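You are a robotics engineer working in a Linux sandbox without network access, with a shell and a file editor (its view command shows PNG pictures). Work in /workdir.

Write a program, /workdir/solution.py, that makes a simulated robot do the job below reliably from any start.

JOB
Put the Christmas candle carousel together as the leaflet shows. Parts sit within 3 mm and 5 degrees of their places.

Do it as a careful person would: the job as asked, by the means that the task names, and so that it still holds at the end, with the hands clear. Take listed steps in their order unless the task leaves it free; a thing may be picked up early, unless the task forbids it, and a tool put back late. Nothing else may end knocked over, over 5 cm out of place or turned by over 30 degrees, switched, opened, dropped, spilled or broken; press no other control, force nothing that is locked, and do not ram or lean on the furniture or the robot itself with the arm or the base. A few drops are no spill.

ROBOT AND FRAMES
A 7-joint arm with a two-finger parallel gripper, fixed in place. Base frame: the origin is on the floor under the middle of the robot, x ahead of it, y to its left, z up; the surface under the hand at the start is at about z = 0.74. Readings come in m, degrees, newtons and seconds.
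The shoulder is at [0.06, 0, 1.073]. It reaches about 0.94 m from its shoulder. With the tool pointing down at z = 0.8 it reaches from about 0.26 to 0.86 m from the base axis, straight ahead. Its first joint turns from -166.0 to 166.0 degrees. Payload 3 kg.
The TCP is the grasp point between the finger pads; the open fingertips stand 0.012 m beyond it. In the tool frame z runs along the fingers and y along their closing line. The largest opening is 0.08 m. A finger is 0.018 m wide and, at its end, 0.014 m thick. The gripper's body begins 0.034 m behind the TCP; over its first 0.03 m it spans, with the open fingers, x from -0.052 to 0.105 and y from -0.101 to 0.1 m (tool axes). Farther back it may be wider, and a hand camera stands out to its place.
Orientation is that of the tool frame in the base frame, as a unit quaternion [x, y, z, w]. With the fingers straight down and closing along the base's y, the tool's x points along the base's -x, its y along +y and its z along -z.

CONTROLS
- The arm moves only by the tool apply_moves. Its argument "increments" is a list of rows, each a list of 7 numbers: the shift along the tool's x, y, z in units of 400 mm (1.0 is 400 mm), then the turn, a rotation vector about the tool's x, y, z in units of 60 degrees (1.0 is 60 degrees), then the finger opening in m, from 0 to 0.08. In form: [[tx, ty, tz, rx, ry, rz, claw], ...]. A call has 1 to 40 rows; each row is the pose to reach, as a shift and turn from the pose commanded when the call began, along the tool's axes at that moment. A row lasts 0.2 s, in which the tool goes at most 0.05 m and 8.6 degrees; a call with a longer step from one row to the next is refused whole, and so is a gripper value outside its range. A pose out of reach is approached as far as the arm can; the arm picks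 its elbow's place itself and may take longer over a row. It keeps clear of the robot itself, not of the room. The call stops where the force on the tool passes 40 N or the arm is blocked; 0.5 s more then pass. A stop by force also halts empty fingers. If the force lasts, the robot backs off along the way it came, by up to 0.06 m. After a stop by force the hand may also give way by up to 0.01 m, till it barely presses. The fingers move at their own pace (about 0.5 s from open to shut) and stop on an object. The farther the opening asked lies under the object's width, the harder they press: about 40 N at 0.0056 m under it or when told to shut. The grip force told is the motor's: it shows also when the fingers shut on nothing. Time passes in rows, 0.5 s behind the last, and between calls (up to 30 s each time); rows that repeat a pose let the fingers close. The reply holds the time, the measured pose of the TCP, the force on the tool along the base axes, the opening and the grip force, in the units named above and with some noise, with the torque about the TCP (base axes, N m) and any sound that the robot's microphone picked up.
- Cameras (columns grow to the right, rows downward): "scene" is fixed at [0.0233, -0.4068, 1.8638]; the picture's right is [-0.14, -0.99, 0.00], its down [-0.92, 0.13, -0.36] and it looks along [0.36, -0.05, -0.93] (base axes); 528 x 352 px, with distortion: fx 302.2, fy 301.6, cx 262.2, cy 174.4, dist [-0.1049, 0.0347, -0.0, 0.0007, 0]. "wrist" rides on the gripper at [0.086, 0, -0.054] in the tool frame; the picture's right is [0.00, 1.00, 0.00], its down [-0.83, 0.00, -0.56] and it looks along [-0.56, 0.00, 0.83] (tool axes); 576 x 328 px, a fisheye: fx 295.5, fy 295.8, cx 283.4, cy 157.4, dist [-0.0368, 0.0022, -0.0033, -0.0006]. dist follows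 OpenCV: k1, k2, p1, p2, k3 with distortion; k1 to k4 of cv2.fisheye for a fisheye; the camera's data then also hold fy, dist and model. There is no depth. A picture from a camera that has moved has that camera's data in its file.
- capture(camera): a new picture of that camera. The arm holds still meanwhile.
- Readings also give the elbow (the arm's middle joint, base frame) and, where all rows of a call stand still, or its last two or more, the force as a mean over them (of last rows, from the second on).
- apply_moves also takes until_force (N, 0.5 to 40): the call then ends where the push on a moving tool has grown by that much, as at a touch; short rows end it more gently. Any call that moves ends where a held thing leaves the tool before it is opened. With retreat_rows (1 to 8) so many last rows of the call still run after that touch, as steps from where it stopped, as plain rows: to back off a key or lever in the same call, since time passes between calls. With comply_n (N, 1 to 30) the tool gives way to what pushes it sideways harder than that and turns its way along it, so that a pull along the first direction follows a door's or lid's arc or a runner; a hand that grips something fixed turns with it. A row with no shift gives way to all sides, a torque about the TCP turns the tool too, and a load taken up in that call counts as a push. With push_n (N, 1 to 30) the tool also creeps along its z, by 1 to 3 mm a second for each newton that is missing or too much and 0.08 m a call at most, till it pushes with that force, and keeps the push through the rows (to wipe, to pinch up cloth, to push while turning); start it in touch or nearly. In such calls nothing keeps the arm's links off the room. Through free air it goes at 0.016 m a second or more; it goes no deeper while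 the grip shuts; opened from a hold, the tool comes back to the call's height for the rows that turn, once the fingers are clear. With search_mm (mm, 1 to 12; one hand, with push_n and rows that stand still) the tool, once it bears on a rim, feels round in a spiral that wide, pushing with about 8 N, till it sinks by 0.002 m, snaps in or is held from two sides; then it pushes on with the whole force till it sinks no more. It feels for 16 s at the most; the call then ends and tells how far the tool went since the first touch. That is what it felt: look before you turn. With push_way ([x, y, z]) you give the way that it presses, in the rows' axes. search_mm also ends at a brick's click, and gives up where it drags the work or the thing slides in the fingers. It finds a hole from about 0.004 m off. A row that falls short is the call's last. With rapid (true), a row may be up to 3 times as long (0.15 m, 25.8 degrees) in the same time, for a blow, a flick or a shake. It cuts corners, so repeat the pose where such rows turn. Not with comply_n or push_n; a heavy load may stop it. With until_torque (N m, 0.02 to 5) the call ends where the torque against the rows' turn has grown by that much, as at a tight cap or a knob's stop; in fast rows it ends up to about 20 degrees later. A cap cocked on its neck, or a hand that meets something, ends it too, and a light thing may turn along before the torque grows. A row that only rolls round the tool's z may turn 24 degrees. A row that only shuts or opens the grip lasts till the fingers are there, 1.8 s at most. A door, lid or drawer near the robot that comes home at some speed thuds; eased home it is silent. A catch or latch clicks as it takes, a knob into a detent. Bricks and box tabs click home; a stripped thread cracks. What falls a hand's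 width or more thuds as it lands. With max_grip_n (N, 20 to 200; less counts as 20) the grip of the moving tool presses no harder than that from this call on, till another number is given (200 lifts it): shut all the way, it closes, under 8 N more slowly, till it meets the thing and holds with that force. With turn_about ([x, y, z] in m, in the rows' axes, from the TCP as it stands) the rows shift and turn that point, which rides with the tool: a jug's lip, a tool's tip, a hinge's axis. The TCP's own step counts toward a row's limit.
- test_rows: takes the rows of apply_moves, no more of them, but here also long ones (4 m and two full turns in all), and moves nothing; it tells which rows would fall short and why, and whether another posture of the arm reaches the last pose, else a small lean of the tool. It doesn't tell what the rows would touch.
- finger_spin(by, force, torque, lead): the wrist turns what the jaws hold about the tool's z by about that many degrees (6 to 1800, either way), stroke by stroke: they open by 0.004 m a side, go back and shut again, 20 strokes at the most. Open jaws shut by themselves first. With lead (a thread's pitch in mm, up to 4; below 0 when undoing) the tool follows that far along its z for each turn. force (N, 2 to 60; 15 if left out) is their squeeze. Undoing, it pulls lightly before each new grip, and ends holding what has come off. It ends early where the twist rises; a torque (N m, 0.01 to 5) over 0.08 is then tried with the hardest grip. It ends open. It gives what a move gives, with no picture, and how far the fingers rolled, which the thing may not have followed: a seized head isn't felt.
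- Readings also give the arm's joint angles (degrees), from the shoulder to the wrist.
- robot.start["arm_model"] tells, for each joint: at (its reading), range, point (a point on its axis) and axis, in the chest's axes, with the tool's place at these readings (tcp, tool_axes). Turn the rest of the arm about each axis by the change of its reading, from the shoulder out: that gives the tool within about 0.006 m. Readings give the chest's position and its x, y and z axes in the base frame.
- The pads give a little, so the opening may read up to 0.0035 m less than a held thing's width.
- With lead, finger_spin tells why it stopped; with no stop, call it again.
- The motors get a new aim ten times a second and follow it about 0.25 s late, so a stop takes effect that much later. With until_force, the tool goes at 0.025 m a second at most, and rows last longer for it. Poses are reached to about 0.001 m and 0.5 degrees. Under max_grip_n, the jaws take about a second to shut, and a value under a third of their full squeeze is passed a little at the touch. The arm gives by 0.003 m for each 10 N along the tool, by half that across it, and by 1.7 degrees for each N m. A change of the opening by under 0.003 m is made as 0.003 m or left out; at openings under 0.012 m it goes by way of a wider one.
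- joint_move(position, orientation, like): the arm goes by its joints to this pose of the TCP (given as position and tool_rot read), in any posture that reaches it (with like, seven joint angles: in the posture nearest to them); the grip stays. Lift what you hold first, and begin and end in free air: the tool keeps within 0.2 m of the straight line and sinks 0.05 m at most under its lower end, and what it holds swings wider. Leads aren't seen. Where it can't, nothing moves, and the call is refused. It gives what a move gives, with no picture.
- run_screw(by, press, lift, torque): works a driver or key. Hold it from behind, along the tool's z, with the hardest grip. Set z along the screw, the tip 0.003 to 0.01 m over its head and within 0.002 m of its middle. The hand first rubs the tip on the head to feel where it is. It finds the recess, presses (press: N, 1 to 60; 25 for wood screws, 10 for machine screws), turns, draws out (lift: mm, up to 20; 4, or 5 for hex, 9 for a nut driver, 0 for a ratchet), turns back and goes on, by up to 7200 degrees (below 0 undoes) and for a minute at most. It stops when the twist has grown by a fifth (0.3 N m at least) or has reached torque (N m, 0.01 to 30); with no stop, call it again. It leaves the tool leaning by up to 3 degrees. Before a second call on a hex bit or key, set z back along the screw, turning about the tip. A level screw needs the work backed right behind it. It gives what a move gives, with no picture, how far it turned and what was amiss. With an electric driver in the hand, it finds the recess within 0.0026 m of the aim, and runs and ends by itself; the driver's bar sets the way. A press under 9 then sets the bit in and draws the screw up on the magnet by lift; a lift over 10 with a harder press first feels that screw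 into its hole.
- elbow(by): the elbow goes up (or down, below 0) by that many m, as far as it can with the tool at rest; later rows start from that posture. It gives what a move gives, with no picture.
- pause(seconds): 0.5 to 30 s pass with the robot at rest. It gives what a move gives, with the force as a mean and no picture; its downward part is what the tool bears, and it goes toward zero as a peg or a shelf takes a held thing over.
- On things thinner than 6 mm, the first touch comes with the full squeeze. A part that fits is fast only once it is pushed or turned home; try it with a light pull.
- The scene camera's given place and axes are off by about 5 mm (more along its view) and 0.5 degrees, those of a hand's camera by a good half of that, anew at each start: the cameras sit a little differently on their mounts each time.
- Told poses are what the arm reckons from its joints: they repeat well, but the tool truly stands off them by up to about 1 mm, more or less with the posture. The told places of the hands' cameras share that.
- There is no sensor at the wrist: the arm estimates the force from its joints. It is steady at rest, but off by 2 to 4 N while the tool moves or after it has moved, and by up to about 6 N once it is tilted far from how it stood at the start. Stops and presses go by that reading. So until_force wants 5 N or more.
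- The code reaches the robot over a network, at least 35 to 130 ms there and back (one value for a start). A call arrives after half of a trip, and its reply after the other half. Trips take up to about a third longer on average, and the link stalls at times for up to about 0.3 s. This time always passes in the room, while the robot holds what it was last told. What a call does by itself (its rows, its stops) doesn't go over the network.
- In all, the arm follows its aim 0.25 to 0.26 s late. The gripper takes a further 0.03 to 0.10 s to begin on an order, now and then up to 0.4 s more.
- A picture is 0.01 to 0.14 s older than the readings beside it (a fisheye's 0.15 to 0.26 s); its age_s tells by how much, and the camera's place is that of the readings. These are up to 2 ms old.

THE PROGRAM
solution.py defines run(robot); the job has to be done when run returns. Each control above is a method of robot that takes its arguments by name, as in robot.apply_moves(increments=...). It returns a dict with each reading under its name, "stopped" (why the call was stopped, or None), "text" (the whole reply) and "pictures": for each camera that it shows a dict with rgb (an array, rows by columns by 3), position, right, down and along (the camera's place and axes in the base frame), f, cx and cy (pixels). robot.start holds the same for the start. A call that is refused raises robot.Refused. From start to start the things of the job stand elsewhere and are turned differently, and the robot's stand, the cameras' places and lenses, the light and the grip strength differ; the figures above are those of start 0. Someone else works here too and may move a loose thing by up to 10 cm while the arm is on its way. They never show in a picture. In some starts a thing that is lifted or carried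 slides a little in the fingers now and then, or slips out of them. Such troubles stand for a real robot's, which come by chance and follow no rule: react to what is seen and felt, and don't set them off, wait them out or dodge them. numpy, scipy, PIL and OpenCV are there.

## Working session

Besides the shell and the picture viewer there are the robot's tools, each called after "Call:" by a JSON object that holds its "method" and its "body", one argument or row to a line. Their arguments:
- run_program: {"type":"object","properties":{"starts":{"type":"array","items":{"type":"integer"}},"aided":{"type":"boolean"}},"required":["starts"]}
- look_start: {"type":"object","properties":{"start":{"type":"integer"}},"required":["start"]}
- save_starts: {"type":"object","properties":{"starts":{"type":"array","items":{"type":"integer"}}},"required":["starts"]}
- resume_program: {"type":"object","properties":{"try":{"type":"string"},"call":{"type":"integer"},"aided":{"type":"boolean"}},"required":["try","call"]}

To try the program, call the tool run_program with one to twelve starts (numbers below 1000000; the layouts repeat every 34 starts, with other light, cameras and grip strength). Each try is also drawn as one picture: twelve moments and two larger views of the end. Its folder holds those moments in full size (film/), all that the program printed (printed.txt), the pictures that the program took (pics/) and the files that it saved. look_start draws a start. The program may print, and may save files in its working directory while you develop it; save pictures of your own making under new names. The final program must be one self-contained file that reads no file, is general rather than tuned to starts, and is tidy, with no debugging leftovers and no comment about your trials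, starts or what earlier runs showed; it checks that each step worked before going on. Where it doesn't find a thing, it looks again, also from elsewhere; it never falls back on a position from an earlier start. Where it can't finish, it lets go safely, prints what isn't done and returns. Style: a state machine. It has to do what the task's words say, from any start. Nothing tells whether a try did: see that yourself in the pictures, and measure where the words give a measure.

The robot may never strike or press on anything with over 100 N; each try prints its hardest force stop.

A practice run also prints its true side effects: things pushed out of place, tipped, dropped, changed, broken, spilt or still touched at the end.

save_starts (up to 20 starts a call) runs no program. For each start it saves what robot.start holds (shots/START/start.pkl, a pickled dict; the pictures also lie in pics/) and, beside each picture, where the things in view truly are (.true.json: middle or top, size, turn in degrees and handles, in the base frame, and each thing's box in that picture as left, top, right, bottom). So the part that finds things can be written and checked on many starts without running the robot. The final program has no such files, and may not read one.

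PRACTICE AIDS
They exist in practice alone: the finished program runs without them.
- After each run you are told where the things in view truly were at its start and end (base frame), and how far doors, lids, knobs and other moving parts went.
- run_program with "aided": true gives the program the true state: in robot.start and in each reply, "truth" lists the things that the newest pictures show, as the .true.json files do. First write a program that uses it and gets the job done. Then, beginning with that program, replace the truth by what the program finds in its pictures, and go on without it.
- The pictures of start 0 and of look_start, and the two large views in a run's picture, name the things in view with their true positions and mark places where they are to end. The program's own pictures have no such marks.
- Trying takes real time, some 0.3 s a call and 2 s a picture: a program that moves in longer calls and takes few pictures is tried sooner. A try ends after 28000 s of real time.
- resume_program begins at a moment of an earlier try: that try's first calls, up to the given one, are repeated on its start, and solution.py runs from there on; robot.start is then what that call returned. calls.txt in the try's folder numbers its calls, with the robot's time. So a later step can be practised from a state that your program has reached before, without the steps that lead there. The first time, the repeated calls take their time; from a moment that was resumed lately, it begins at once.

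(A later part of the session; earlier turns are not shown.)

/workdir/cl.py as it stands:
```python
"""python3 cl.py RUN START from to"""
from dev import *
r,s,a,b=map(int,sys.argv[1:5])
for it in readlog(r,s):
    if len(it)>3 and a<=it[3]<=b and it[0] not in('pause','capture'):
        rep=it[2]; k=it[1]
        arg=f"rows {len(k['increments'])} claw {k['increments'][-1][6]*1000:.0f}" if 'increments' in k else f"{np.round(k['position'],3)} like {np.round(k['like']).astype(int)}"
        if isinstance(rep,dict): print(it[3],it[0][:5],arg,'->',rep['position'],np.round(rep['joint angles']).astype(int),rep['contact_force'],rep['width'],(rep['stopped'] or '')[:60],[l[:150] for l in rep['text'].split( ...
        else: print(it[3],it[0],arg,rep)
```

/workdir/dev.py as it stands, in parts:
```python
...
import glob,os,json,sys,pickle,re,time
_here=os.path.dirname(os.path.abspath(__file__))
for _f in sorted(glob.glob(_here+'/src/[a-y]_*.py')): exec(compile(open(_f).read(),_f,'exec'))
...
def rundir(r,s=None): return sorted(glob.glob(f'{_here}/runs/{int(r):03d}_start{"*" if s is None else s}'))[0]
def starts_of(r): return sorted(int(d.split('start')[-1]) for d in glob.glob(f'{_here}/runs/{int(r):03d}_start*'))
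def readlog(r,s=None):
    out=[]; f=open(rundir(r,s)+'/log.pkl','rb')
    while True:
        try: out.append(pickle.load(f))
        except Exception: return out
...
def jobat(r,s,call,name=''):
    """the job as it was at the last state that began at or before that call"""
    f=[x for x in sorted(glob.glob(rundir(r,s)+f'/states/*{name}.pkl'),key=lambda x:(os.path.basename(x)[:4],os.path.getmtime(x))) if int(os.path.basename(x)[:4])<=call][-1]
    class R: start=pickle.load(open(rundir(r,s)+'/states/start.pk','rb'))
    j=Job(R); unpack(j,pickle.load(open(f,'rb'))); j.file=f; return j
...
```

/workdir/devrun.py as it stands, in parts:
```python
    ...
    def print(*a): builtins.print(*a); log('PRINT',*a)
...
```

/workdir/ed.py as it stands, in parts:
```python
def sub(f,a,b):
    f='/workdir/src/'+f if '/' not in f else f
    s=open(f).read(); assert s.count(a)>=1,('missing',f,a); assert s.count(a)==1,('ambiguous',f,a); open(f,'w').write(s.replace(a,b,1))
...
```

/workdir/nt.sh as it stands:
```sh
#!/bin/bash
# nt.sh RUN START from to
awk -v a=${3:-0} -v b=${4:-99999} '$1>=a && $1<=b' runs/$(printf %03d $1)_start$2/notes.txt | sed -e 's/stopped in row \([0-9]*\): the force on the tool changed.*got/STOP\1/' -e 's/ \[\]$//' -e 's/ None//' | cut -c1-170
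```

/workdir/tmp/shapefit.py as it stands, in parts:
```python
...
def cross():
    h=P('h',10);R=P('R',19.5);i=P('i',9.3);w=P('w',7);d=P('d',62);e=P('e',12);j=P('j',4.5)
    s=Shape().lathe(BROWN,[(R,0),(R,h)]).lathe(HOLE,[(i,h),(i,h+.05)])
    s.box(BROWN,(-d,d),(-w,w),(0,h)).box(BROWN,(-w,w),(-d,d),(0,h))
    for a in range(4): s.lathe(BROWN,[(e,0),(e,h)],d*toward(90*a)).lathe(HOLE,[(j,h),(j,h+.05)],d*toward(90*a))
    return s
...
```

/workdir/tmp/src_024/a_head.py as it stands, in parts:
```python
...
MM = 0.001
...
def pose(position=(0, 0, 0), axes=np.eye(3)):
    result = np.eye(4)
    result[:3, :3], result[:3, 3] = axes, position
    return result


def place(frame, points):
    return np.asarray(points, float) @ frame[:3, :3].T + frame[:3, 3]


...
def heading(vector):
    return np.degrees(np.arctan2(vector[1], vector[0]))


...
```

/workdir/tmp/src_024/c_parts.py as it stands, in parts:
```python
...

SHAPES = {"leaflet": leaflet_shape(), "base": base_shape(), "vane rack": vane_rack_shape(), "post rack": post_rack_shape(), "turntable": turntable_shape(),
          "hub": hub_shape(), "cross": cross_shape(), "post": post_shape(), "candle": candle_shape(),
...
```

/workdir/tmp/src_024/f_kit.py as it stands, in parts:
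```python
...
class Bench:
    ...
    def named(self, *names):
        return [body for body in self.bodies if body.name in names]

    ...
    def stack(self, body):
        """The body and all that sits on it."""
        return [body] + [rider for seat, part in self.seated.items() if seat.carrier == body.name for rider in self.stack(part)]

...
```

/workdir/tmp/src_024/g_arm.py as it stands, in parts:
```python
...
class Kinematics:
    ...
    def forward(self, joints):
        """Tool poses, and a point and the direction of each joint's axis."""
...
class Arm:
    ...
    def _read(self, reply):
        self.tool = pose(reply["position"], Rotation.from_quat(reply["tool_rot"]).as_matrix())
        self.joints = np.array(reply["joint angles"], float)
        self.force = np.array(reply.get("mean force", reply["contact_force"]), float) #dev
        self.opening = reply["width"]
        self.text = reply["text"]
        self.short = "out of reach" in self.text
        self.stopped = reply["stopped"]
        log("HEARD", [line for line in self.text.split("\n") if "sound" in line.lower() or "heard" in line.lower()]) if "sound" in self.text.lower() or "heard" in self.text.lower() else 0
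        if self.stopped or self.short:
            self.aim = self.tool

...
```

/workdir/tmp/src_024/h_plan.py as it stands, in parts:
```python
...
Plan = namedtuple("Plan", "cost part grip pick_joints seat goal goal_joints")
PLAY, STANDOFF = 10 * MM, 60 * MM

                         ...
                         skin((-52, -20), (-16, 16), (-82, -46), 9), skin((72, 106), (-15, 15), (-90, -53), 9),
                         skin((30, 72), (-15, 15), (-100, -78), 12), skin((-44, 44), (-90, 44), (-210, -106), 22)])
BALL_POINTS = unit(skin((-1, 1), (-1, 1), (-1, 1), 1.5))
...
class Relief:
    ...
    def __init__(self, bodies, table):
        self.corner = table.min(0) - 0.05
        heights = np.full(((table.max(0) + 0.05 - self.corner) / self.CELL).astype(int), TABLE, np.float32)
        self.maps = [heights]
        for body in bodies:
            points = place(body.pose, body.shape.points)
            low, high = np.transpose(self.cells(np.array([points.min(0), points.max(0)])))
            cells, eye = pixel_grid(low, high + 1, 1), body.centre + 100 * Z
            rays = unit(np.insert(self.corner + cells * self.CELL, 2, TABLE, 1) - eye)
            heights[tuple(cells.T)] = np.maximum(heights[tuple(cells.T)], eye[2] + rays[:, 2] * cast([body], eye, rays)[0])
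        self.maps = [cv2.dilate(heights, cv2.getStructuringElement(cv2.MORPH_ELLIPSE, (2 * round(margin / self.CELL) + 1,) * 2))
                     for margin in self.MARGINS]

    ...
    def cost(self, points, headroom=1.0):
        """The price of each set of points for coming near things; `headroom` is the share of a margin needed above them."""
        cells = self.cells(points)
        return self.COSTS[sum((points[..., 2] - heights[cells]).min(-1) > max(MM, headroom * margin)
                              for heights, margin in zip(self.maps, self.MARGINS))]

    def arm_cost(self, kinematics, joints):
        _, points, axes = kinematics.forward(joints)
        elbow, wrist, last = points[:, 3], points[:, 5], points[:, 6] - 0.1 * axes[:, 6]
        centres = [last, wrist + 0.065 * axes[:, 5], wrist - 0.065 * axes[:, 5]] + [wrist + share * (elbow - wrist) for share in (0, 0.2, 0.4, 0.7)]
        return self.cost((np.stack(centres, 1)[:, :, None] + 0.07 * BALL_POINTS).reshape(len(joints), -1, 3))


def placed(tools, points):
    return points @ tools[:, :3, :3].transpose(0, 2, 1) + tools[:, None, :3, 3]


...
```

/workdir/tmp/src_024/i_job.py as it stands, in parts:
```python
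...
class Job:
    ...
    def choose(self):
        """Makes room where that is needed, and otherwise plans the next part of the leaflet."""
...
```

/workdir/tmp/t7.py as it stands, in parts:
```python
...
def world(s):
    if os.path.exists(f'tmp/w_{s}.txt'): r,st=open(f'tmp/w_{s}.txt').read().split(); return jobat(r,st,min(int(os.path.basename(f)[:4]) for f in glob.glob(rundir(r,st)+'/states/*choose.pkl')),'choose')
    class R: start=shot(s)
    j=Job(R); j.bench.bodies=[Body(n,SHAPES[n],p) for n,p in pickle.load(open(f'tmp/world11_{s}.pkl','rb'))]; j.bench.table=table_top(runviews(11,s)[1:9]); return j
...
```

```bash
cd /workdir && cat src/i_job.py
```

```text
# ---------------------------------------------------------------- the job

# How far a part usually lies off its hold: mm along, and degrees about, the camera's heading, the closing line and the vertical.
HOLD_SLACKS = {name: slack for names, slack in (
    (("singer", "snowman"), (0.08, 0.3, 0.6, 0.7, 0.03, 0.5)),
    (("post", "candle"), (0.6, 0.3, 0.6, 0.7, 0.03, 0.5)),
    (("turntable", "cross", "hub"), (0.6, 0.3, 0.8, 0.7, 1.2, 0.5)),
    (("vane",), (0.15, 0.3, 1.2, 0.7, 0.4, 0.7)),
) for name in names}


class Job:
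    """A state machine: each state is a method that returns the next one."""

    PATIENCE, ROUNDS = 8, 80
    # Where each try at a seat aims, in mm along and across the camera's view.
    NUDGES = ((0, 0), (0, 0), (0.8, 0), (-0.8, 0), (1.7, 0), (-1.7, 0), (0, 0.7), (0, -0.7), (2.7, 0), (-2.7, 0))

    def __init__(self, robot):
        self.robot, self.arm = robot, Arm(robot)
        self.scene = View(robot.start["pictures"]["scene"])
        self.bench = Bench(table_top([self.scene]))
        self.planner = Planner(self.arm.kinematics, self.bench)
        self.mount = inverse(self.arm.tool) @ View.told(robot.start["pictures"]["wrist"])
        self.centred = False
        self.plan = self.held = self.gripped = None
        self.pokes = self.rounds = 0
        self.destination = self.arm.tool
        self.random = np.random.default_rng(0)

    @property
    def troubles(self):
        """How often things went wrong since a part was last seated."""
        return len(self.planner.mishaps)

    def run(self, state):
        while state:
            try:
                state = state()
            except (Trouble, self.robot.Refused, ValueError, IndexError) as trouble:
                print(f"{state.__name__}: {trouble}")
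                log(__import__("traceback").format_exc()[-700:]) if isinstance(trouble, (ValueError, IndexError)) else 0
                self.planner.mishaps.append(self.destination)
                state = None if state == self.finish else self.finish if self.troubles > self.PATIENCE + 3 else self.recover
        for step in STEPS:
            count = sum(seat not in self.bench.seated for seat in step)
            if count:
                print(f"Not done: {count} x {' or '.join(step[0].names)} on the {step[0].carrier}")

    # ---- looking

    def look(self):
        self.arm.rest()
        picture = self.robot.capture(camera="wrist")["pictures"]["wrist"]
        view = View(picture, self.arm.tool @ self.mount, self.arm.tool, self.arm.opening, 1.5 if self.bench.bodies else 4, self.bench.table)
        if self.held is not None:
            self.check_grip()
            view.hand.append(Body(self.plan.part.name, self.plan.part.shape, view.tool @ self.held))
        return view

    def overlook(self, point, yaw=0):
        """A view of a point on the table from high above."""
        shoulder, height = self.arm.kinematics.shoulder, 0.39 if self.held is None else 0.47
        bearing, distance = heading(point[:2] - shoulder[:2]), np.linalg.norm(point[:2] - shoulder[:2])
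        for limit in (0.56, 0.5, 0.44):
            radius = np.clip(distance, 0.44, limit) if yaw else np.clip(distance - 0.12, 0.33, limit)
            axes = hand_axes(bearing + yaw, -20 if yaw else np.clip(np.degrees(np.arctan2(distance - radius, height)) - 29, -22, 15))
            eye = shoulder * (1, 1, 0) + radius * toward(bearing) + (TABLE + height) * Z
            tool = pose(eye - axes @ self.mount[:3, 3], axes)
            joints, strain = self.arm.kinematics.postures([tool])
            if np.isfinite(strain[0]):
                break
        self.travel(tool, joints[0], TABLE + 0.29)
        return self.look()

    def look_round(self, point, spread=0.13):
        left = np.cross(Z, unit(point * (1, 1, 0)))
        return [self.overlook(point + side * left + self.jitter()) for side in (-spread, spread)]

    def tour(self):
        """Views of the whole table."""
        table = self.bench.table
        middle, along = table.mean(0), unit(max(np.diff(table, axis=0), key=np.linalg.norm))
        back = along[::-1] * (1, -1) * np.sign(along[::-1] * (1, -1) @ middle)
        front, left = middle + back * ((table - middle) @ back).min(), back[::-1] * (-1, 1)
        stations = ((0.3, 0.14, 0), (0.42, 0.38, 0), (0.14, 0.38, 0), (-0.14, 0.38, 0), (-0.42, 0.38, 0),
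                    (-0.3, 0.14, 0), (-0.1, 0.22, -85), (0.1, 0.22, 85))
        return [self.overlook(front + side * left + depth * back + self.jitter()[:2], yaw) for side, depth, yaw in stations]

    def jitter(self):
        """Makes a repeated look come from elsewhere."""
        return self.random.uniform(-0.025, 0.025, 3) * min(self.troubles, 3)

    def expect(self, views, body):
        if not self.bench.locate(views, body):
            if body in self.bench.loose(*GRIPS):
                self.bench.bodies.remove(body)
            raise Trouble(f"the {body.name} is not where it was")

    def check_grip(self):
        if self.held is not None and self.arm.opening < 0.4 * self.plan.grip.width:
            self.held = self.bench.in_hand = None
            raise Trouble(f"the {self.plan.part.name} has left the fingers")

    def slipping(self):
        """Whether the fingers have closed in on a thinner place of the part."""
        return self.arm.opening < self.plan.grip.width - 0.8 * MM

    def measure_hold(self, view):
        """Finds how the part lies in the fingers now. One view tells little of a slim part's depth, so a slide has to be plain."""
        load = view.hand[-1]
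        expected, best, slid = view.tool @ self.gripped, load.pose, False
        upright = pose(view.tool[:3, 3], hand_axes(heading(view.tool[:3, 1]) - 90))
        quality = max(0.2, agreement([view], load, self.bench.bodies))
        usual = np.multiply(HOLD_SLACKS[load.name], (1, 1 if self.centred else 7, 1, 1, 1, 1))
        slides = [(drop, (0.6, 0.3, 2, 0.7, 0.3, 0.5), 2, 0.12 + drop / 600) for drop in range(0, 40, 4)]
        notes = [quality] #dev
        for drop, slack, tries, doubt in [(0, usual, 1, 0.02), *slides, (0, (3, 0.5, 3, 2, 6, 1), 8, 0.16)]:
            if quality + doubt < 0.9:
                load.expect(shifted(expected, -drop * MM * Z), slack, upright)
                result = refit([view], load, self.bench.bodies, 0.75, tries) - doubt
                notes.append(result + doubt) #dev
                if result > quality:
                    best, quality, slid = load.pose, result, slack is not usual
        notes = [notes[0], (notes + [0])[1], max([0] + notes[2:12]), (notes + [0] * 13)[12]] #dev
        load.pose = best
        change = inverse(view.tool) @ best @ inverse(self.held)
        log("hold", change[:3, 3] / MM, np.degrees(spin_of(change)), np.array(notes + [slid]), 'foot', (change @ self.held - self.held)[:3, 3] / MM, self.arm.opening / MM)
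        if not self.centred and quality > 0.7:
            # The fingers centre what they hold, so a sideways offset is the camera's.
            centring, self.centred = pose(-change[1, 3] * Y), True
            self.mount, change = centring @ self.mount, centring @ change
        self.held = change @ self.held
        if slid:
            self.gripped = self.held
        self.plan.part.pose = load.pose = view.tool @ self.held

    # ---- moving

    def travel(self, goal, joints, floor=TABLE + 0.12):
        load = np.zeros((0, 3)) if self.held is None else place(self.held, self.plan.part.shape.points[::5])
        self.destination = goal
        for _ in range(5):
            up, stops, down = self.planner.route((self.arm.aim, self.arm.joints), (goal, joints), load, floor)
            self.arm.move(*up[1:])
            if self.arm.swing(stops):
                return self.arm.move(*down[1:], until_force=15)
        raise Trouble("the arm does not take the postures foreseen")

    def target(self, height=0.0):
        """The tool's pose with the held part that high above its goal."""
        goal = self.plan.goal
        if self.plan.seat:
            return self.bench.carrier(self.plan.seat).pose @ shifted(goal, height * Z) @ inverse(self.held)
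        return shifted(goal, height * Z) @ inverse(self.held)

    def height(self):
        return (self.arm.tool - self.target())[2, 3]

    def lower(self, height, step, force):
        """Goes straight down to that height above the goal, or till the part bears on something."""
        way = self.target(height)[2, 3] - self.arm.aim[2, 3]
        if way < 0:
            self.arm.glide(shifted(self.arm.aim, way * Z), step=step, until_force=force)
        log("lower", force, (self.arm.tool - self.target())[:3, 3] / MM, self.arm.force, bool(self.arm.stopped))

    def let_go(self):
        self.arm.fingers(max(self.arm.opening, self.plan.grip.width) + PLAY, 3)
        self.plan.part.pose, self.held, self.bench.in_hand = self.arm.tool @ self.held, None, None
        self.bench.bodies.append(self.plan.part)
        self.arm.move(stand_off(self.arm.aim), step=0.015)

    def shove(self, body, grip, motions):
        """Grips a thing where it stands and takes it, with all that is on it, through some motions; all in its own frame."""
        above = stand_off(body.pose @ grip)
        self.arm.fingers(0.04)
        self.travel(above, self.arm.kinematics.postures([above])[0][0])
        self.expect([self.look()], body)
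        self.arm.move(body.pose @ grip, until_force=10)
        self.arm.fingers(0.014, 4)
        if self.arm.opening > 0.026:
            raise Trouble(f"the fingers missed the {body.name}")
        self.arm.move(*(body.pose @ motion @ grip for motion in motions), step=0.006)
        self.arm.fingers(0.034, 3)
        self.arm.move(stand_off(self.arm.aim), step=0.015)
        self.bench.move(body, body.pose @ motions[-1] @ inverse(body.pose))
        self.expect([self.look()], body)
        return self.choose

    def adopt(self, plan):
        if np.isinf(plan.cost):
            raise Trouble(f"there is no way to handle the {plan.part.name}")
        self.plan, self.pokes = plan, 0
        if plan.seat:
            self.plan = plan._replace(goal=inverse(self.bench.carrier(plan.seat).pose) @ plan.goal)
        log("PLAN", plan.part.name, plan.part.centre, plan.cost, 'seat' if plan.seat else 'TABLE', plan.grip.after[:3, 3] / MM, 'lean', np.degrees(np.arcsin(-0.999 * plan.grip.after[2, 0])), 'roll', apart(plan.grip.before, plan.grip.after)[1], plan.pick_joints, plan.goal_joints)
        return self.approach if self.held is None else self.carry

    def find_again(self, part):
        self.bench.bodies.remove(part)
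        self.bench.review(self.look_round(part.centre))
        log("found", [(body.centre, Rotation.from_matrix(body.pose[:3, :3]).as_euler("xyz", True).round()) for body in self.bench.bodies[-1:]])
        return self.choose

    # ---- states

    def survey(self):
        """Finds the table and all on it, and fits the camera's place on the hand."""
        bench, shoulder = self.bench, self.arm.kinematics.shoulder[:2]
        views = [self.overlook(shoulder + 0.48 * unit(bench.table.mean(0) - shoulder))]
        bench.table = table_top([self.scene] + views)
        views += self.tour()
        bench.table = table_top(views)
        for view in views:
            view.table = bench.table
        for _ in range(2):
            bench.bodies = []
            bench.seek(views)
            standing = [body for body in bench.named("base", *GRIPS) if body.name != "vane" and body.pose[2, 2] > 0.99]
            for body in standing:
                body.expect(pose((*body.position[:2], 0), turn(Z, heading(body.pose[:3, 0]))) @ resting(body.shape, *RESTS[body.name][0]),
                            (5, 5, 0.01, 0.01, 0.01, 8))
            self.mount = self.mount @ fit(views, standing, bench.bodies, (5, 3, 2), (4, 4, 4, 0.5, 0.5, 0.5))
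        log("survey", len(bench.bodies), self.mount[:3, 3] / MM, min(agreement(views, b, bench.bodies) for b in bench.bodies))
        return self.choose

    def choose(self):
        """Makes room where that is needed, and otherwise plans the next part of the leaflet."""
        bench, planner, seats = self.bench, self.planner, self.bench.open_seats()
        self.rounds += 1
        if self.troubles > self.PATIENCE or self.rounds > self.ROUNDS:
            return self.finish
        if not seats:
            return self.inspect
        names = [name for name in seats[0].names if bench.loose(name)]
        if not names or not bench.named(seats[0].carrier):
            raise Trouble(f"not in sight: {', '.join(bench.missing())}")
        for part in filter(planner.crowded, bench.loose(*GRIPS)):
            plan = planner.detour(part)
            if np.isfinite(plan.cost) and self.troubles < 4:
                return self.adopt(plan)
        if planner.base_shift().any() and self.troubles < 4:
            return self.pull
        if seats[0] in ROTOR["turntable"] and planner.spin_for(seats):
            return self.spin
        return self.adopt(planner.fill(seats, names))

    def pull(self):
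        """Slides the base into easy reach by an empty candle cup."""
        base, shoulder = self.bench.named("base")[0], self.arm.kinematics.shoulder
        cups = [seat.frame for seat in CUPS if seat not in self.bench.seated]
        cup = min(cups, key=lambda frame: np.linalg.norm((base.pose @ frame)[:3, 3] - shoulder))
        log("PULL", self.planner.base_shift() / MM)
        return self.shove(base, cup @ pose(0.018 * Z, hand_axes(180)), [pose(self.planner.base_shift() @ base.pose[:3, :3])])

    def spin(self):
        """Turns the turntable by its shaft till an empty peg faces the arm."""
        turntable, degrees = self.bench.named("turntable")[0], self.planner.spin_for(self.bench.open_seats())
        outward = heading(-local(turntable.pose, self.arm.kinematics.shoulder))
        log("SPIN", degrees)
        return self.shove(turntable, pose(0.128 * Z, hand_axes(outward + 45 - degrees / 2)),
                          [pose(axes=turn(Z, share * degrees)) for share in (0.5, 1)])

    def approach(self):
        """Looks at the part from close by and sets the open fingers round it."""
        part, grip = self.plan.part, self.plan.grip
        planned = settled(part) @ grip.before
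        self.arm.fingers(grip.width + PLAY)
        self.travel(stand_off(planned), self.plan.pick_joints)
        views = [self.look()]
        self.expect(views, part)
        tool = settled(part) @ grip.before
        if np.any(np.greater(apart(planned, tool), (0.01, 10))):
            return self.choose
        self.arm.move(stand_off(tool))
        self.arm.move(tool, step=0.01, until_force=10)
        self.expect(views + [self.look()], part)
        if apart(tool, settled(part) @ grip.before)[0] > 1.5 * MM:
            self.arm.move(settled(part) @ grip.before, step=0.003, until_force=10)
        return self.draw if any(grip is loose for loose in LOOSE_GRIPS) else self.pick

    def draw(self):
        """Draws a vane along the table till the hand can reach it."""
        self.arm.fingers(self.plan.grip.width, 3)
        self.arm.move(shifted(self.arm.aim, (self.plan.goal - self.plan.part.pose)[:3, 3] * (1, 1, 0)), step=0.006, until_force=10)
        self.arm.fingers(self.plan.grip.width + PLAY, 3)
        self.arm.move(stand_off(self.arm.aim), step=0.015)
        return self.find_again(self.plan.part)

    def pick(self):
        """Grips the part, lifts it and sees how it lies in the fingers."""
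        part, grip = self.plan.part, self.plan.grip
        self.arm.fingers(0, 4)
        offset = inverse(self.arm.tool) @ settled(part) @ grip.before
        log("grasp", self.arm.opening / MM, offset[:3, 3] / MM, np.degrees(spin_of(offset)), self.arm.force)
        if not max(0.4 * grip.width, grip.width - 4 * MM) < self.arm.opening < grip.width + 6 * MM:
            raise Trouble(f"the fingers missed the {part.name}")
        self.held = self.gripped = pose(offset[:3, 3] * (1, 0, 1), spin(spin_of(offset) * Y)) @ inverse(grip.after)
        self.plan = self.plan._replace(grip=grip._replace(width=min(grip.width, self.arm.opening)))
        self.bench.bodies.remove(part)
        self.bench.in_hand = part.name
        self.arm.move(shifted(self.arm.aim, 0.05 * Z), step=0.01)
        self.measure_hold(self.look())
        return self.carry

    def carry(self):
        goal = self.target(0.045 + self.plan.seat.depth if self.plan.seat else 0.04)
        self.travel(goal, self.arm.kinematics.solve([goal], [self.plan.goal_joints], 16)[0][0])
        return self.align if self.plan.seat else self.set_down

    def align(self):
        """Comes down to just above the seat, comparing the held part with the carrier on the way."""
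        seat = self.plan.seat
        for gap in (8 * MM, 3 * MM):
            view = self.look()
            if self.slipping():
                raise Trouble(f"the {self.plan.part.name} is slipping out")
            self.expect([view], self.bench.carrier(seat))
            self.measure_hold(view)
            ahead = turn(Z, heading(self.arm.tool[:3, 1]) - 90)
            goal = shifted(self.target(seat.depth + gap), ahead @ (*self.NUDGES[self.pokes], 0) * MM)
            if apart(self.arm.aim, goal)[1] > 20:
                raise Trouble(f"the {self.plan.part.name} or its seat has turned")
            self.arm.move(shifted(goal, max(0, self.arm.aim[2, 3] - goal[2, 3]) * Z), goal, step=0.01, degrees=4, rest=1, until_force=12)
        return self.push

    def push(self):
        """Feels whether the part enters, and only then presses it home."""
        depth = self.plan.seat.depth
        self.lower(depth - 8 * MM, 1.2 * MM, 6)
        if self.height() < depth - 4.5 * MM:
            for force, gap in ((7, 0.8 * MM), (16, 1.4 * MM), (28, 2.8 * MM)):
                self.lower(-force * 0.5 * MM, 2 * MM, force)
                if self.height() < gap:
                    return self.release
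        self.pokes += 1
        self.arm.move(shifted(self.arm.aim, (depth + 0.02 - self.height()) * Z), step=0.006)
        if self.pokes == len(self.NUDGES):
            raise Trouble(f"the {self.plan.part.name} does not go in")
        return self.align

    def release(self):
        """Lets go and sees whether the part sits."""
        seat, part = self.plan.seat, self.plan.part
        self.let_go()
        part.pose, self.bench.seated[seat] = self.bench.carrier(seat).pose @ self.plan.goal, part
        views = [self.look()]
        self.bench.locate(views, part if part.name in ROTOR else self.bench.carrier(seat))
        if not self.bench.confirm(views, seat):
            raise Trouble(f"the {part.name} does not sit")
        if seat.carrier != "hub":
            # The base stands on the table, so a height that it seems to have is the camera's error.
            self.mount = shifted(self.mount, 0.4 * (self.bench.named("base")[0].position[2] - TABLE) * Z)
        log("SEATED", part.name, "pokes", self.pokes, self.mount[2, 3] / MM)
        self.planner.mishaps.clear()
        return self.choose

    def set_down(self):
        self.measure_hold(self.look())
        self.arm.move(self.target(self.height()), step=0.01)
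        self.lower(0, 2 * MM, 6)
        self.let_go()
        return self.find_again(self.plan.part)

    def recover(self):
        """Backs away and looks at how things are now, near by at first and then all over the table."""
        self.arm.rest()
        spot = self.arm.tool[:3, 3]
        self.check_grip()
        if self.held is None and self.arm.claw < self.arm.opening + MM:
            self.arm.fingers(self.arm.opening + PLAY / 2, 3)
        if spot[2] < TABLE + 0.25:
            self.arm.glide(stand_off(self.arm.aim), step=0.015)
        if not self.bench.bodies:
            return self.survey
        self.bench.review(self.look_round(spot))
        if self.bench.missing() or self.troubles % 3 == 0:
            views = self.tour()
            for seat in self.bench.open_seats():
                for part in self.bench.loose(*seat.names):
                    self.bench.bodies.remove(part)
            self.bench.review(views)
        return self.choose if self.held is None else self.reconsider

    def reconsider(self):
        """Plans anew with the part in the hand; where the hold is in doubt, the part is laid down, to be gripped afresh."""
        part, seats = self.plan.part, self.bench.open_seats()
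        self.measure_hold(self.look())
        hold = [Grip(inverse(self.held), inverse(self.held), self.plan.grip.width, 0.0)]
        plan = None
        if seats and part.name in seats[0].names and self.troubles < 3 and self.pokes < len(self.NUDGES) and not self.slipping():
            plan = self.planner.best([part], self.planner.seat_goals(seats), hold)
        if plan is None or np.isinf(plan.cost):
            plan = self.planner.best([part], self.planner.table_goals(part), hold)
        return self.adopt(plan)

    def inspect(self):
        self.bench.review(self.look_round(self.bench.named("base")[0].centre, 0.2))
        return self.choose if self.bench.open_seats() else self.finish

    def finish(self):
        """Puts down whatever is still held and lifts the hand clear."""
        if self.held is not None:
            self.arm.glide(shifted(self.arm.aim, (TABLE - self.arm.aim[2, 3]) * Z), step=0.004, until_force=6)
            self.let_go()
        while self.arm.tool[2, 3] < TABLE + 0.27:
            self.arm.move(stand_off(self.arm.aim))


def run(robot):
    job = Job(robot)
    job.run(job.survey)
```

```bash
cd /workdir && python3 cl.py 24 47 146 175 | cut -c1-260; ./nt.sh 24 47 146 200 | cut -c1-220
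```

```text
146 apply rows 4 claw 34 -> [0.5884, 0.3665, 0.9504] [ 56  26 -24 104  13  53  15] [-0.2, 1.9, -2.4] 0.034  []
149 apply rows 2 claw 26 -> [0.5888, 0.3663, 0.9506] [ 56  26 -24 104  13  53  15] [-0.3, 3.0, -2.7] 0.026  []
150 apply rows 1 claw 26 -> [0.5885, 0.3668, 0.9904] [ 56  22 -24 103  11  57  16] [-0.2, 2.0, -1.5] 0.026  []
151 joint [0.745 0.298 1.006] like [ 43  38 -18  80 -28  59  92] -> [0.7449, 0.2987, 1.0057] [ 44  38 -18  80 -28  59  92] [-1.7, 1.6, 0.7] 0.026  []
152 apply rows 4 claw 26 -> [0.7457, 0.2986, 0.8462] [ 43  51 -18  82 -29  47 101] [0.0, 2.6, 3.3] 0.026  []
155 apply rows 1 claw 26 -> [0.7455, 0.2986, 0.8461] [ 43  51 -18  82 -29  47 100] [0.0, 2.6, 3.3] 0.026  []
156 apply rows 6 claw 26 -> [0.7459, 0.2999, 0.818] [ 43  54 -18  80 -29  45 102] [-0.7, 1.6, 2.2] 0.026 stopped in row 4: the arm was blocked (forearm on something  []
158 apply rows 4 claw 31 -> [0.7458, 0.2999, 0.8178] [ 43  54 -18  80 -29  45 102] [-0.7, 1.6, 2.2] 0.031  []
159 apply rows 4 claw 31 -> [0.7457, 0.3001, 0.8779] [ 44  48 -18  82 -28  49  99] [1.1, 1.0, -0.5] 0.031  []
160 apply rows 4 claw 31 -> [0.7455, 0.2999, 1.0369] [ 44  36 -18  78 -27  62  90] [1.5, 2.2, -0.5] 0.031  []
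161 joint [0.689 0.154 1.07 ] like [14 19  0 93  0 70  0] -> [0.6893, 0.1537, 1.0705] [16 19 -3 93  1 70  0] [0.9, 1.8, 0.9] 0.031  []
164 joint [0.603 0.36  1.076] like [34 17  0 95  0 66  0] -> [0.6022, 0.3613, 1.0755] [33 17  1 95  0 66  1] [1.4, -0.1, 0.7] 0.031  []
167 apply rows 2 claw 26 -> [0.6028, 0.3595, 1.0758] [33 17  1 96  0 66  1] [0.4, 1.5, -0.8] 0.026  []
168 joint [0.746 0.299 0.886] like [ 55  57 -37  72  -5  60  98] -> [0.7457, 0.2997, 0.8866] [ 54  57 -36  72  -6  61  99] [-0.5, 2.4, 0.9] 0.026  []
169 apply rows 1 claw 26 -> [0.7454, 0.299, 0.8455] [ 53  61 -35  71  -6  58 101] [-1.4, 2.2, 0.4] 0.026  []
172 apply rows 1 claw 26 -> [0.7454, 0.299, 0.8458] [ 53  61 -35  71  -6  58 101] [-1.4, 2.2, 0.4] 0.026  []
173 apply rows 6 claw 26 -> [0.7496, 0.3075, 0.8051] [ 52  65 -33  68  -5  55 103] [0.6, 1.7, 0.8] 0.026 stopped in row 6: the arm was blocked (forearm on something  []
175 apply rows 4 claw 31 -> [0.7497, 0.3072, 0.8046] [ 52  66 -33  68  -5  56 102] [0.3, 2.2, 1.2] 0.031  []
148 locate base [0.15 -0.81 0.04] [-0.00 -0.01 -0.05] 0.57
148 locate turntable [0.06 0.09 -0.05] [-0.07 -0.05 1.63] 0.92
148 locate turntable [0.00 0.00 0.00] [0.00 -0.00 -0.25] 0.92
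148 PLAN singer [0.745 0.298 0.770] 3.27 seat [0.00 0.00 46.00] lean 34.96 roll 0.00 [49 53 -27 82 -19 44 96] [23 54 6 64 15 91 -147]
154 locate singer [0.47 0.69 0.19] [-0.00 0.01 0.00] 0.85
156 PRINT approach: stopped in row 4: the arm was blocked (forearm on something outside); the commanded pose is now the measured one
166 locate base [-0.521 0.288 1.059] [-0.02 0.03 -0.03] 0.57
166 locate base [0.01 0.00 -0.01] [-0.00 -0.00 0.00] 0.58
166 locate turntable [-0.09 -0.15 0.12] [0.04 -0.02 0.51] 0.89
166 locate turntable [-0.00 0.01 0.00] [0.00 0.00 -0.10] 0.89
166 confirm turntable [0.200 -0.000 1.198] [-0.09 0.14 -0.07] 0.89 0.89 False
166 confirm singer [0.11 0.03 0.13] [0.02 0.04 -4.78] 0.78 0.77 False
166 confirm snowman [1.12 -2.05 0.01] [-1.64 -1.48 -0.09] 0.67 0.69 False
166 PLAN singer [0.746 0.299 0.770] 3.58 seat [0.00 0.00 46.00] lean 34.96 roll 0.00 [55 62 -37 71 -3 58 99] [27 59 4 54 10 100 -158]
171 locate singer [0.04 -0.39 -0.12] [-0.00 0.00 -0.00] 0.87
173 PRINT approach: stopped in row 6: the arm was blocked (forearm on something outside); the commanded pose is now the measured one
185 locate base [0.14 -0.36 -0.97] [0.00 -0.01 0.02] 0.57
185 locate base [-0.00 0.00 0.00] [-0.00 -0.00 0.00] 0.57
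185 locate turntable [0.03 0.36 -0.04] [0.04 0.04 -0.70] 0.90
185 locate turntable [-0.00 -0.00 0.00] [-0.00 0.00 0.16] 0.90
185 confirm turntable [-0.18 -0.12 -0.44] [-0.06 0.00 -0.21] 0.90 0.90 False
185 confirm singer [-0.12 0.40 -0.56] [0.06 0.15 -0.02] 0.73 0.76 False
185 confirm snowman [0.79 -0.49 -1.07] [0.35 -0.53 -0.02] 0.71 0.73 False
185 PLAN singer [0.746 0.299 0.770] 4.53 seat [0.00 0.00 46.00] lean 34.96 roll 0.00 [49 53 -27 82 -19 44 96] [27 59 4 55 10 99 -158]
190 locate singer [-0.23 0.33 0.23] [0.00 -0.01 0.00] 0.86
192 PRINT approach: stopped in row 4: the arm was blocked; the commanded pose is now the measured one
```

```bash
cd /workdir && cat > tmp/q1.py <<'E'
exec(open('dev.py').read().replace("os.path.abspath(__file__)","'/workdir/dev.py'"))
for s,c0,calls in ((47,148,(156,173,192)),(62,165,(173,190))):
    j=jobat(24,s,c0,'choose'); k=j.arm.kinematics
    L={it[3]:it[2] for it in readlog(24,s) if len(it)>3 and isinstance(it[2],dict)}
    for b in j.bench.named('leaflet','base','turntable','vane rack','post rack'): print(s,b.name,b.position,round(heading(b.pose[:3,0])))
    for c in calls:
        q=np.array(L[c]['joint angles']); T,P,A=k.forward(q)
        print(c,L[c]['stopped'][:90],q,'\n elbow',P[0,3],'j5',P[0,4],'wrist',P[0,5],'j7',P[0,6],'ax6',A[0,5])
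        for b in j.bench.bodies:
            pts=place(b.pose,b.shape.points)
            a,e=P[0,5],P[0,3]
            t=np.clip((pts-a)@(e-a)/((e-a)@(e-a)),0,1); d=np.linalg.norm(pts-(a+t[:,None]*(e-a)),axis=1); i=d.argmin()
            if d[i]<0.16:
                v=pts[i]-P[0,5]
                print('   ',b.name,'d',round(d[i],3),'t',round(t[i],2),pts[i],'in link5 axes: along',round(v@A[0,4],3),'ax6',round(v@A[0,5],3),'third',round(v@np.cross(A[0,4],A[0,5]),3))
E
python3 tmp/q1.py
```

```text
47 leaflet [0.7577 0.4305 0.7448] 38
47 base [0.5887 0.3658 0.7408] 81
47 vane rack [0.3213 0.5261 0.7396] 45
47 post rack [0.7351 0.1356 0.7393] -55
47 turntable [0.5888 0.3658 0.7624] -129
156 stopped in row 4: the arm was blocked (forearm on something outside); the commanded pose i [ 42.9  54.5 -18.3  79.9 -28.7  45.2 101.7] 
 elbow [0.2995 0.1871 1.1926] j5 [0.6126 0.3222 0.9979] wrist [0.6126 0.3222 0.9979] j7 [0.7084 0.3435 0.9   ] ax6 [-0.6797  0.4691 -0.5638]
    turntable d 0.098 t 0.0 [0.5896 0.3632 0.9114] in link5 axes: along 0.05 ax6 0.084 third -0.012
173 stopped in row 6: the arm was blocked (forearm on something outside); the commanded pose i [ 52.1  65.4 -33.3  68.5  -5.3  54.9 102.7] 
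 elbow [0.2899 0.2215 1.1417] j5 [0.623  0.357  0.9837] wrist [0.623  0.357  0.9837] j7 [0.7221 0.3565 0.8868] ax6 [-0.5431  0.627  -0.5585]
    turntable d 0.079 t 0.0 [0.5917 0.3658 0.9114] in link5 axes: along 0.017 ax6 0.063 third -0.045
192 stopped in row 4: the arm was blocked; the commanded pose is now the measured one [ 46.3  55.1 -23.   80.8 -23.4  43.7  99.2] 
 elbow [0.2925 0.1965 1.1914] j5 [0.6098 0.3217 0.9969] wrist [0.6098 0.3217 0.9969] j7 [0.7083 0.3413 0.9014] ax6 [-0.6502  0.5065 -0.5663]
    turntable d 0.097 t 0.0 [0.5896 0.3632 0.9114] in link5 axes: along 0.05 ax6 0.083 third -0.013
62 leaflet [0.8061 0.4582 0.7447] 44
62 base [0.6583 0.3551 0.7409] 78
62 vane rack [0.3928 0.5268 0.7392] 45
62 post rack [0.8384 0.1652 0.7399] -48
62 turntable [0.6583 0.3547 0.7624] -28
173 stopped in row 4: the arm was blocked (forearm on something outside); the commanded pose i [ 34.8  69.1 -15.3  51.2 -24.5  51.5  88.6] 
 elbow [0.338  0.1668 1.1114] j5 [0.6792 0.3244 0.9972] wrist [0.6792 0.3244 0.9972] j7 [0.7871 0.3461 0.9131] ax6 [-0.5659  0.5921 -0.5738]
    turntable d 0.092 t 0.0 [0.6597 0.352  0.9114] in link5 axes: along 0.034 ax6 0.077 third -0.039
190 stopped in row 4: the arm was blocked (forearm on something outside); the commanded pose i [ 35.1  69.  -15.8  51.5 -23.9  51.3  87.9] 
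 elbow [0.3374 0.1676 1.1121] j5 [0.6786 0.3245 0.9972] wrist [0.6786 0.3245 0.9972] j7 [0.7867 0.3462 0.9132] ax6 [-0.5643  0.5947 -0.5726]
    turntable d 0.092 t 0.0 [0.6597 0.352  0.9114] in link5 axes: along 0.034 ax6 0.076 third -0.039
```

```bash
cd /workdir && grep -n -A8 '"turntable"' src/c_parts.py | head -40; grep -n -A3 '"leaflet"' src/c_parts.py | head; grep -n "points" src/b_shape.py | head; cat > tmp/q2.py <<'E'
exec(open('dev.py').read().replace("os.path.abspath(__file__)","'/workdir/dev.py'"))
rows=[]
for r in (23,24):
  for s in starts_of(r):
    files=sorted(glob.glob(rundir(r,s)+'/states/*choose.pkl')); cs=sorted({int(os.path.basename(f)[:4]) for f in files})
    L={it[3]:it[2] for it in readlog(r,s) if len(it)>3 and isinstance(it[2],dict) and 'joint angles' in it[2]}
    best={}
    for c0,c1 in zip(cs,cs[1:]+[9999]):
        j=jobat(r,s,c0,'choose'); k=j.arm.kinematics
        calls=[c for c in L if c0<=c<c1]
        if not calls: continue
        pts=[place(b.pose,b.shape.points) for b in j.bench.bodies]; names=np.concatenate([[b.name]*len(p) for b,p in zip(j.bench.bodies,pts)]); tree=KDTree(np.vstack(pts))
        _,P,A=k.forward([L[c]['joint angles'] for c in calls])
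        elbow,wrist,last=P[:,3],P[:,5],P[:,6]-0.1*A[:,6]
        C=dict(last=last,wp=wrist+0.065*A[:,5],wm=wrist-0.065*A[:,5],w=wrist,f2=wrist+0.2*(elbow-wrist),f4=wrist+0.4*(elbow-wrist),f7=wrist+0.7*(elbow-wrist))
        for n,c in C.items():
            d,i=tree.query(c); m=d.argmin()
            if d[m]<best.get(n,(9,))[0]: best[n]=(round(d[m],3),calls[m],names[i[m]][:4])
    print(r,s,' '.join(f'{n}:{v[0]:.3f}@{v[1]}{v[2]}' for n,v in best.items() if v[0]<0.1),len(tree.data),flush=True)
E
timeout 550 python3 tmp/q2.py
```

```text
97:SHAPES = {"leaflet": leaflet_shape(), "base": base_shape(), "vane rack": vane_rack_shape(), "post rack": post_rack_shape(), "turntable": turntable_shape(),
98-          "hub": hub_shape(), "cross": cross_shape(), "post": post_shape(), "candle": candle_shape(),
99-          "singer": singer_shape(), "snowman": snowman_shape(), "vane": vane_shape()}
100-
101-
97:SHAPES = {"leaflet": leaflet_shape(), "base": base_shape(), "vane rack": vane_rack_shape(), "post rack": post_rack_shape(), "turntable": turntable_shape(),
98-          "hub": hub_shape(), "cross": cross_shape(), "post": post_shape(), "candle": candle_shape(),
99-          "singer": singer_shape(), "snowman": snowman_shape(), "vane": vane_shape()}
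100-
15:        self.points = np.zeros((0, 3))
22:    def _edge(self, points, tangents):
23:        self.points = np.vstack([self.points, points])
24:        self.tangents = np.vstack([self.tangents, np.broadcast_to(tangents, points.shape)])
54:        self.low, self.high = self.points.min(0), self.points.max(0)
56:        self.radius = np.linalg.norm(self.points - self.centre, axis=1).max() + self.spacing
61:        points, tangents = [self.points], [self.tangents]
69:                points.append(start + self._shares(length) * step)
70:                tangents.append(np.broadcast_to(step / length, points[-1].shape))
71:        return np.vstack(points), np.vstack(tangents)
23 22 wp:0.088@49turn wm:0.089@639vane 18410
23 23  18410
23 24 last:0.091@619vane wp:0.086@157post w:0.094@157post 18410
23 26 wp:0.080@203post 18410
23 27 wm:0.098@431post w:0.096@431post 18410
23 29 last:0.079@634vane wm:0.074@634vane w:0.099@477cros 18410
23 30 wm:0.083@524vane 18410
23 31 last:0.074@711vane wm:0.081@94post 18410
23 32 last:0.078@588vane wp:0.098@618vane wm:0.089@711vane 18410
23 35 last:0.086@955vane wm:0.096@972vane 18410
23 43 wm:0.083@664vane 18410
23 55 last:0.095@481cros wp:0.087@623vane wm:0.090@686vane w:0.066@623vane f2:0.098@626vane 18410
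24 34 wp:0.097@144post 18410
24 36  18410
24 40  18027
24 41 last:0.099@641vane wm:0.086@605vane 18410
24 44  18410
24 45  18410
24 46 wm:0.037@166post w:0.090@167post 18410
24 47 last:0.094@236post wp:0.045@173turn wm:0.090@236post w:0.078@175turn 18410
24 48 wm:0.067@633vane f2:0.070@633vane f4:0.097@633vane 18410
24 49 wm:0.066@584vane 18410
24 50 last:0.089@831vane wm:0.074@650vane 18410
24 62 wp:0.050@192turn wm:0.093@711vane w:0.091@192turn 18410
```

```bash
cd /workdir && python3 - <<'E'
from ed import *
f='src/h_plan.py'
sub(f,'''        self.maps = [heights]
        for body in bodies:
            points = place(body.pose, body.shape.points)
''','''        self.maps = [heights]
        edges = [place(body.pose, body.shape.points) for body in bodies]
        self.edges = KDTree(np.vstack([np.zeros((0, 3)), *edges]))
        for body, points in zip(bodies, edges):
''')
sub(f,'''    def arm_cost(self, kinematics, joints):
        _, points, axes = kinematics.forward(joints)
        elbow, wrist, last = points[:, 3], points[:, 5], points[:, 6] - 0.1 * axes[:, 6]
        centres = [last, wrist + 0.065 * axes[:, 5], wrist - 0.065 * axes[:, 5]] + [wrist + share * (elbow - wrist) for share in (0, 0.2, 0.4, 0.7)]
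        return self.cost((np.stack(centres, 1)[:, :, None] + 0.07 * BALL_POINTS).reshape(len(joints), -1, 3))
''','''    def arm_cost(self, kinematics, joints):
        """Like cost, for a chain of balls round the wrist and forearm; slim things count by their distance from the centres."""
        _, points, axes = kinematics.forward(joints)
        elbow, wrist = points[:, 3], points[:, 5]
        centres = np.stack([points[:, 6] - 0.1 * axes[:, 6], wrist + 0.065 * axes[:, 5], wrist - 0.065 * axes[:, 5],
                            *(wrist + share * (elbow - wrist) for share in (0, 0.15, 0.3, 0.5, 0.7))], 1)
        gaps = self.edges.query(centres, distance_upper_bound=2 * ARM_RADIUS)[0].min(1) - ARM_RADIUS
        return np.maximum(self.COSTS[np.searchsorted(self.MARGINS, gaps)],
                          self.cost((centres[:, :, None] + ARM_RADIUS * BALL_POINTS).reshape(len(joints), -1, 3)))
''')
sub(f,'PLAY, STANDOFF = 10 * MM, 60 * MM','PLAY, STANDOFF, ARM_RADIUS = 10 * MM, 60 * MM, 70 * MM')
sub(f,'(-210, -106), 22)','(-210, -106), 14)')
E
cat ed.py | head -20; grep -c "ARM_RADIUS" src/h_plan.py; cat tmp/x1.py | head -20; python3 tmp/x1.py 24 47:148 62:165 2>&1 | cut -c1-220; ls tmp/w_*.txt | wc -l; head -30 tmp/t7.py
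```

```text
def sub(f,a,b):
    f='/workdir/src/'+f if '/' not in f else f
    s=open(f).read(); assert s.count(a)>=1,('missing',f,a); assert s.count(a)==1,('ambiguous',f,a); open(f,'w').write(s.replace(a,b,1))
def cut(f,a,b,new):
    """replace from marker a up to (not including) marker b"""
    f='/workdir/src/'+f if '/' not in f else f
    s=open(f).read(); assert s.count(a)==1,(s.count(a),a); i=s.index(a); j=len(s) if b is None else s.index(b,i+1); open(f,'w').write(s[:i]+new+s[j:])
3
import sys; sys.path.insert(0,'/workdir')
from dev import *
for a in sys.argv[2:]:
    s,c=map(int,a.split(':')); j=jobat(int(sys.argv[1]),s,c,'choose'); j.__dict__.pop('troubles',None); t=time.time()
    try:
        st=j.choose(); print(a,st.__name__,round(time.time()-t,1),'s')
        if st==j.approach:
            up,stops,down=j.planner.route((j.arm.aim,j.arm.joints),(stand_off(settled(j.plan.part)@j.plan.grip.before),j.plan.pick_joints),np.zeros((0,3)),TABLE+0.12); print(len(up),len(stops),len(down))
    except Trouble as e: print(a,e)
PLAN singer [0.745 0.298 0.770] 3.62 TABLE [0.00 0.00 46.00] lean -0.00 roll 0.00 [24 51 0 74 -0 55 -3] [10 15 0 137 0 27 -5]
47:148 approach 3.5 s
2 2 5
PLAN singer [0.826 0.301 0.770] 6.10 TABLE [0.00 0.00 46.00] lean -14.98 roll 0.00 [14 61 12 61 -10 44 -187] [1 39 0 93 0 63 1]
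62:165 approach 3.8 s
2 2 5
25
import sys; sys.path.insert(0,'/workdir')
from dev import *
def world(s):
    if os.path.exists(f'tmp/w_{s}.txt'): r,st=open(f'tmp/w_{s}.txt').read().split(); return jobat(r,st,min(int(os.path.basename(f)[:4]) for f in glob.glob(rundir(r,st)+'/states/*choose.pkl')),'choose')
    class R: start=shot(s)
    j=Job(R); j.bench.bodies=[Body(n,SHAPES[n],p) for n,p in pickle.load(open(f'tmp/world11_{s}.pkl','rb'))]; j.bench.table=table_top(runviews(11,s)[1:9]); return j
def play(j,s):
    b=j.bench; tables=0
    def flat(v): f=pose(axes=turn(Z,heading(v.pose[:3,0])))@resting(v.shape,*(RESTS[v.name][0] if v.name=='vane' else (0,0,0))); v.pose=shifted(f,(v.centre-place(f,v.shape.centre))*(1,1,0))
    try:
      while True:
        nxt=j.choose()
        if nxt==j.spin:
            d=j.planner.spin_for(b.open_seats()); print('spin',d); tt=b.named('turntable')[0]; b.move(tt,turning(tt.position,d)); continue
        if nxt==j.pull: d=j.planner.base_shift(); print('pull',d); b.move(b.named('base')[0],pose(d)); continue
        if nxt!=j.approach: print('END',s,len(b.seated)); break
        p=j.plan; pick=stand_off(p.part.pose@p.grip.before); b.bodies.remove(p.part); j.held=inverse(p.grip.after)
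        st=j.planner.route((pick,p.pick_joints),(j.target(0.06),p.goal_joints),place(j.held,p.part.shape.points),TABLE+.12)
        p.part.pose=j.target()@j.held; b.bodies.append(p.part); j.held=None
        if p.seat: b.seated[p.seat]=p.part; tables=0
        else: flat(p.part); tables+=1
        if tables>3: raise Trouble('loop')
    except Trouble as e: print('END',s,'FAIL',e)
if __name__=='__main__':
    for s in map(int,sys.argv[1:]): play(world(s),s)
```

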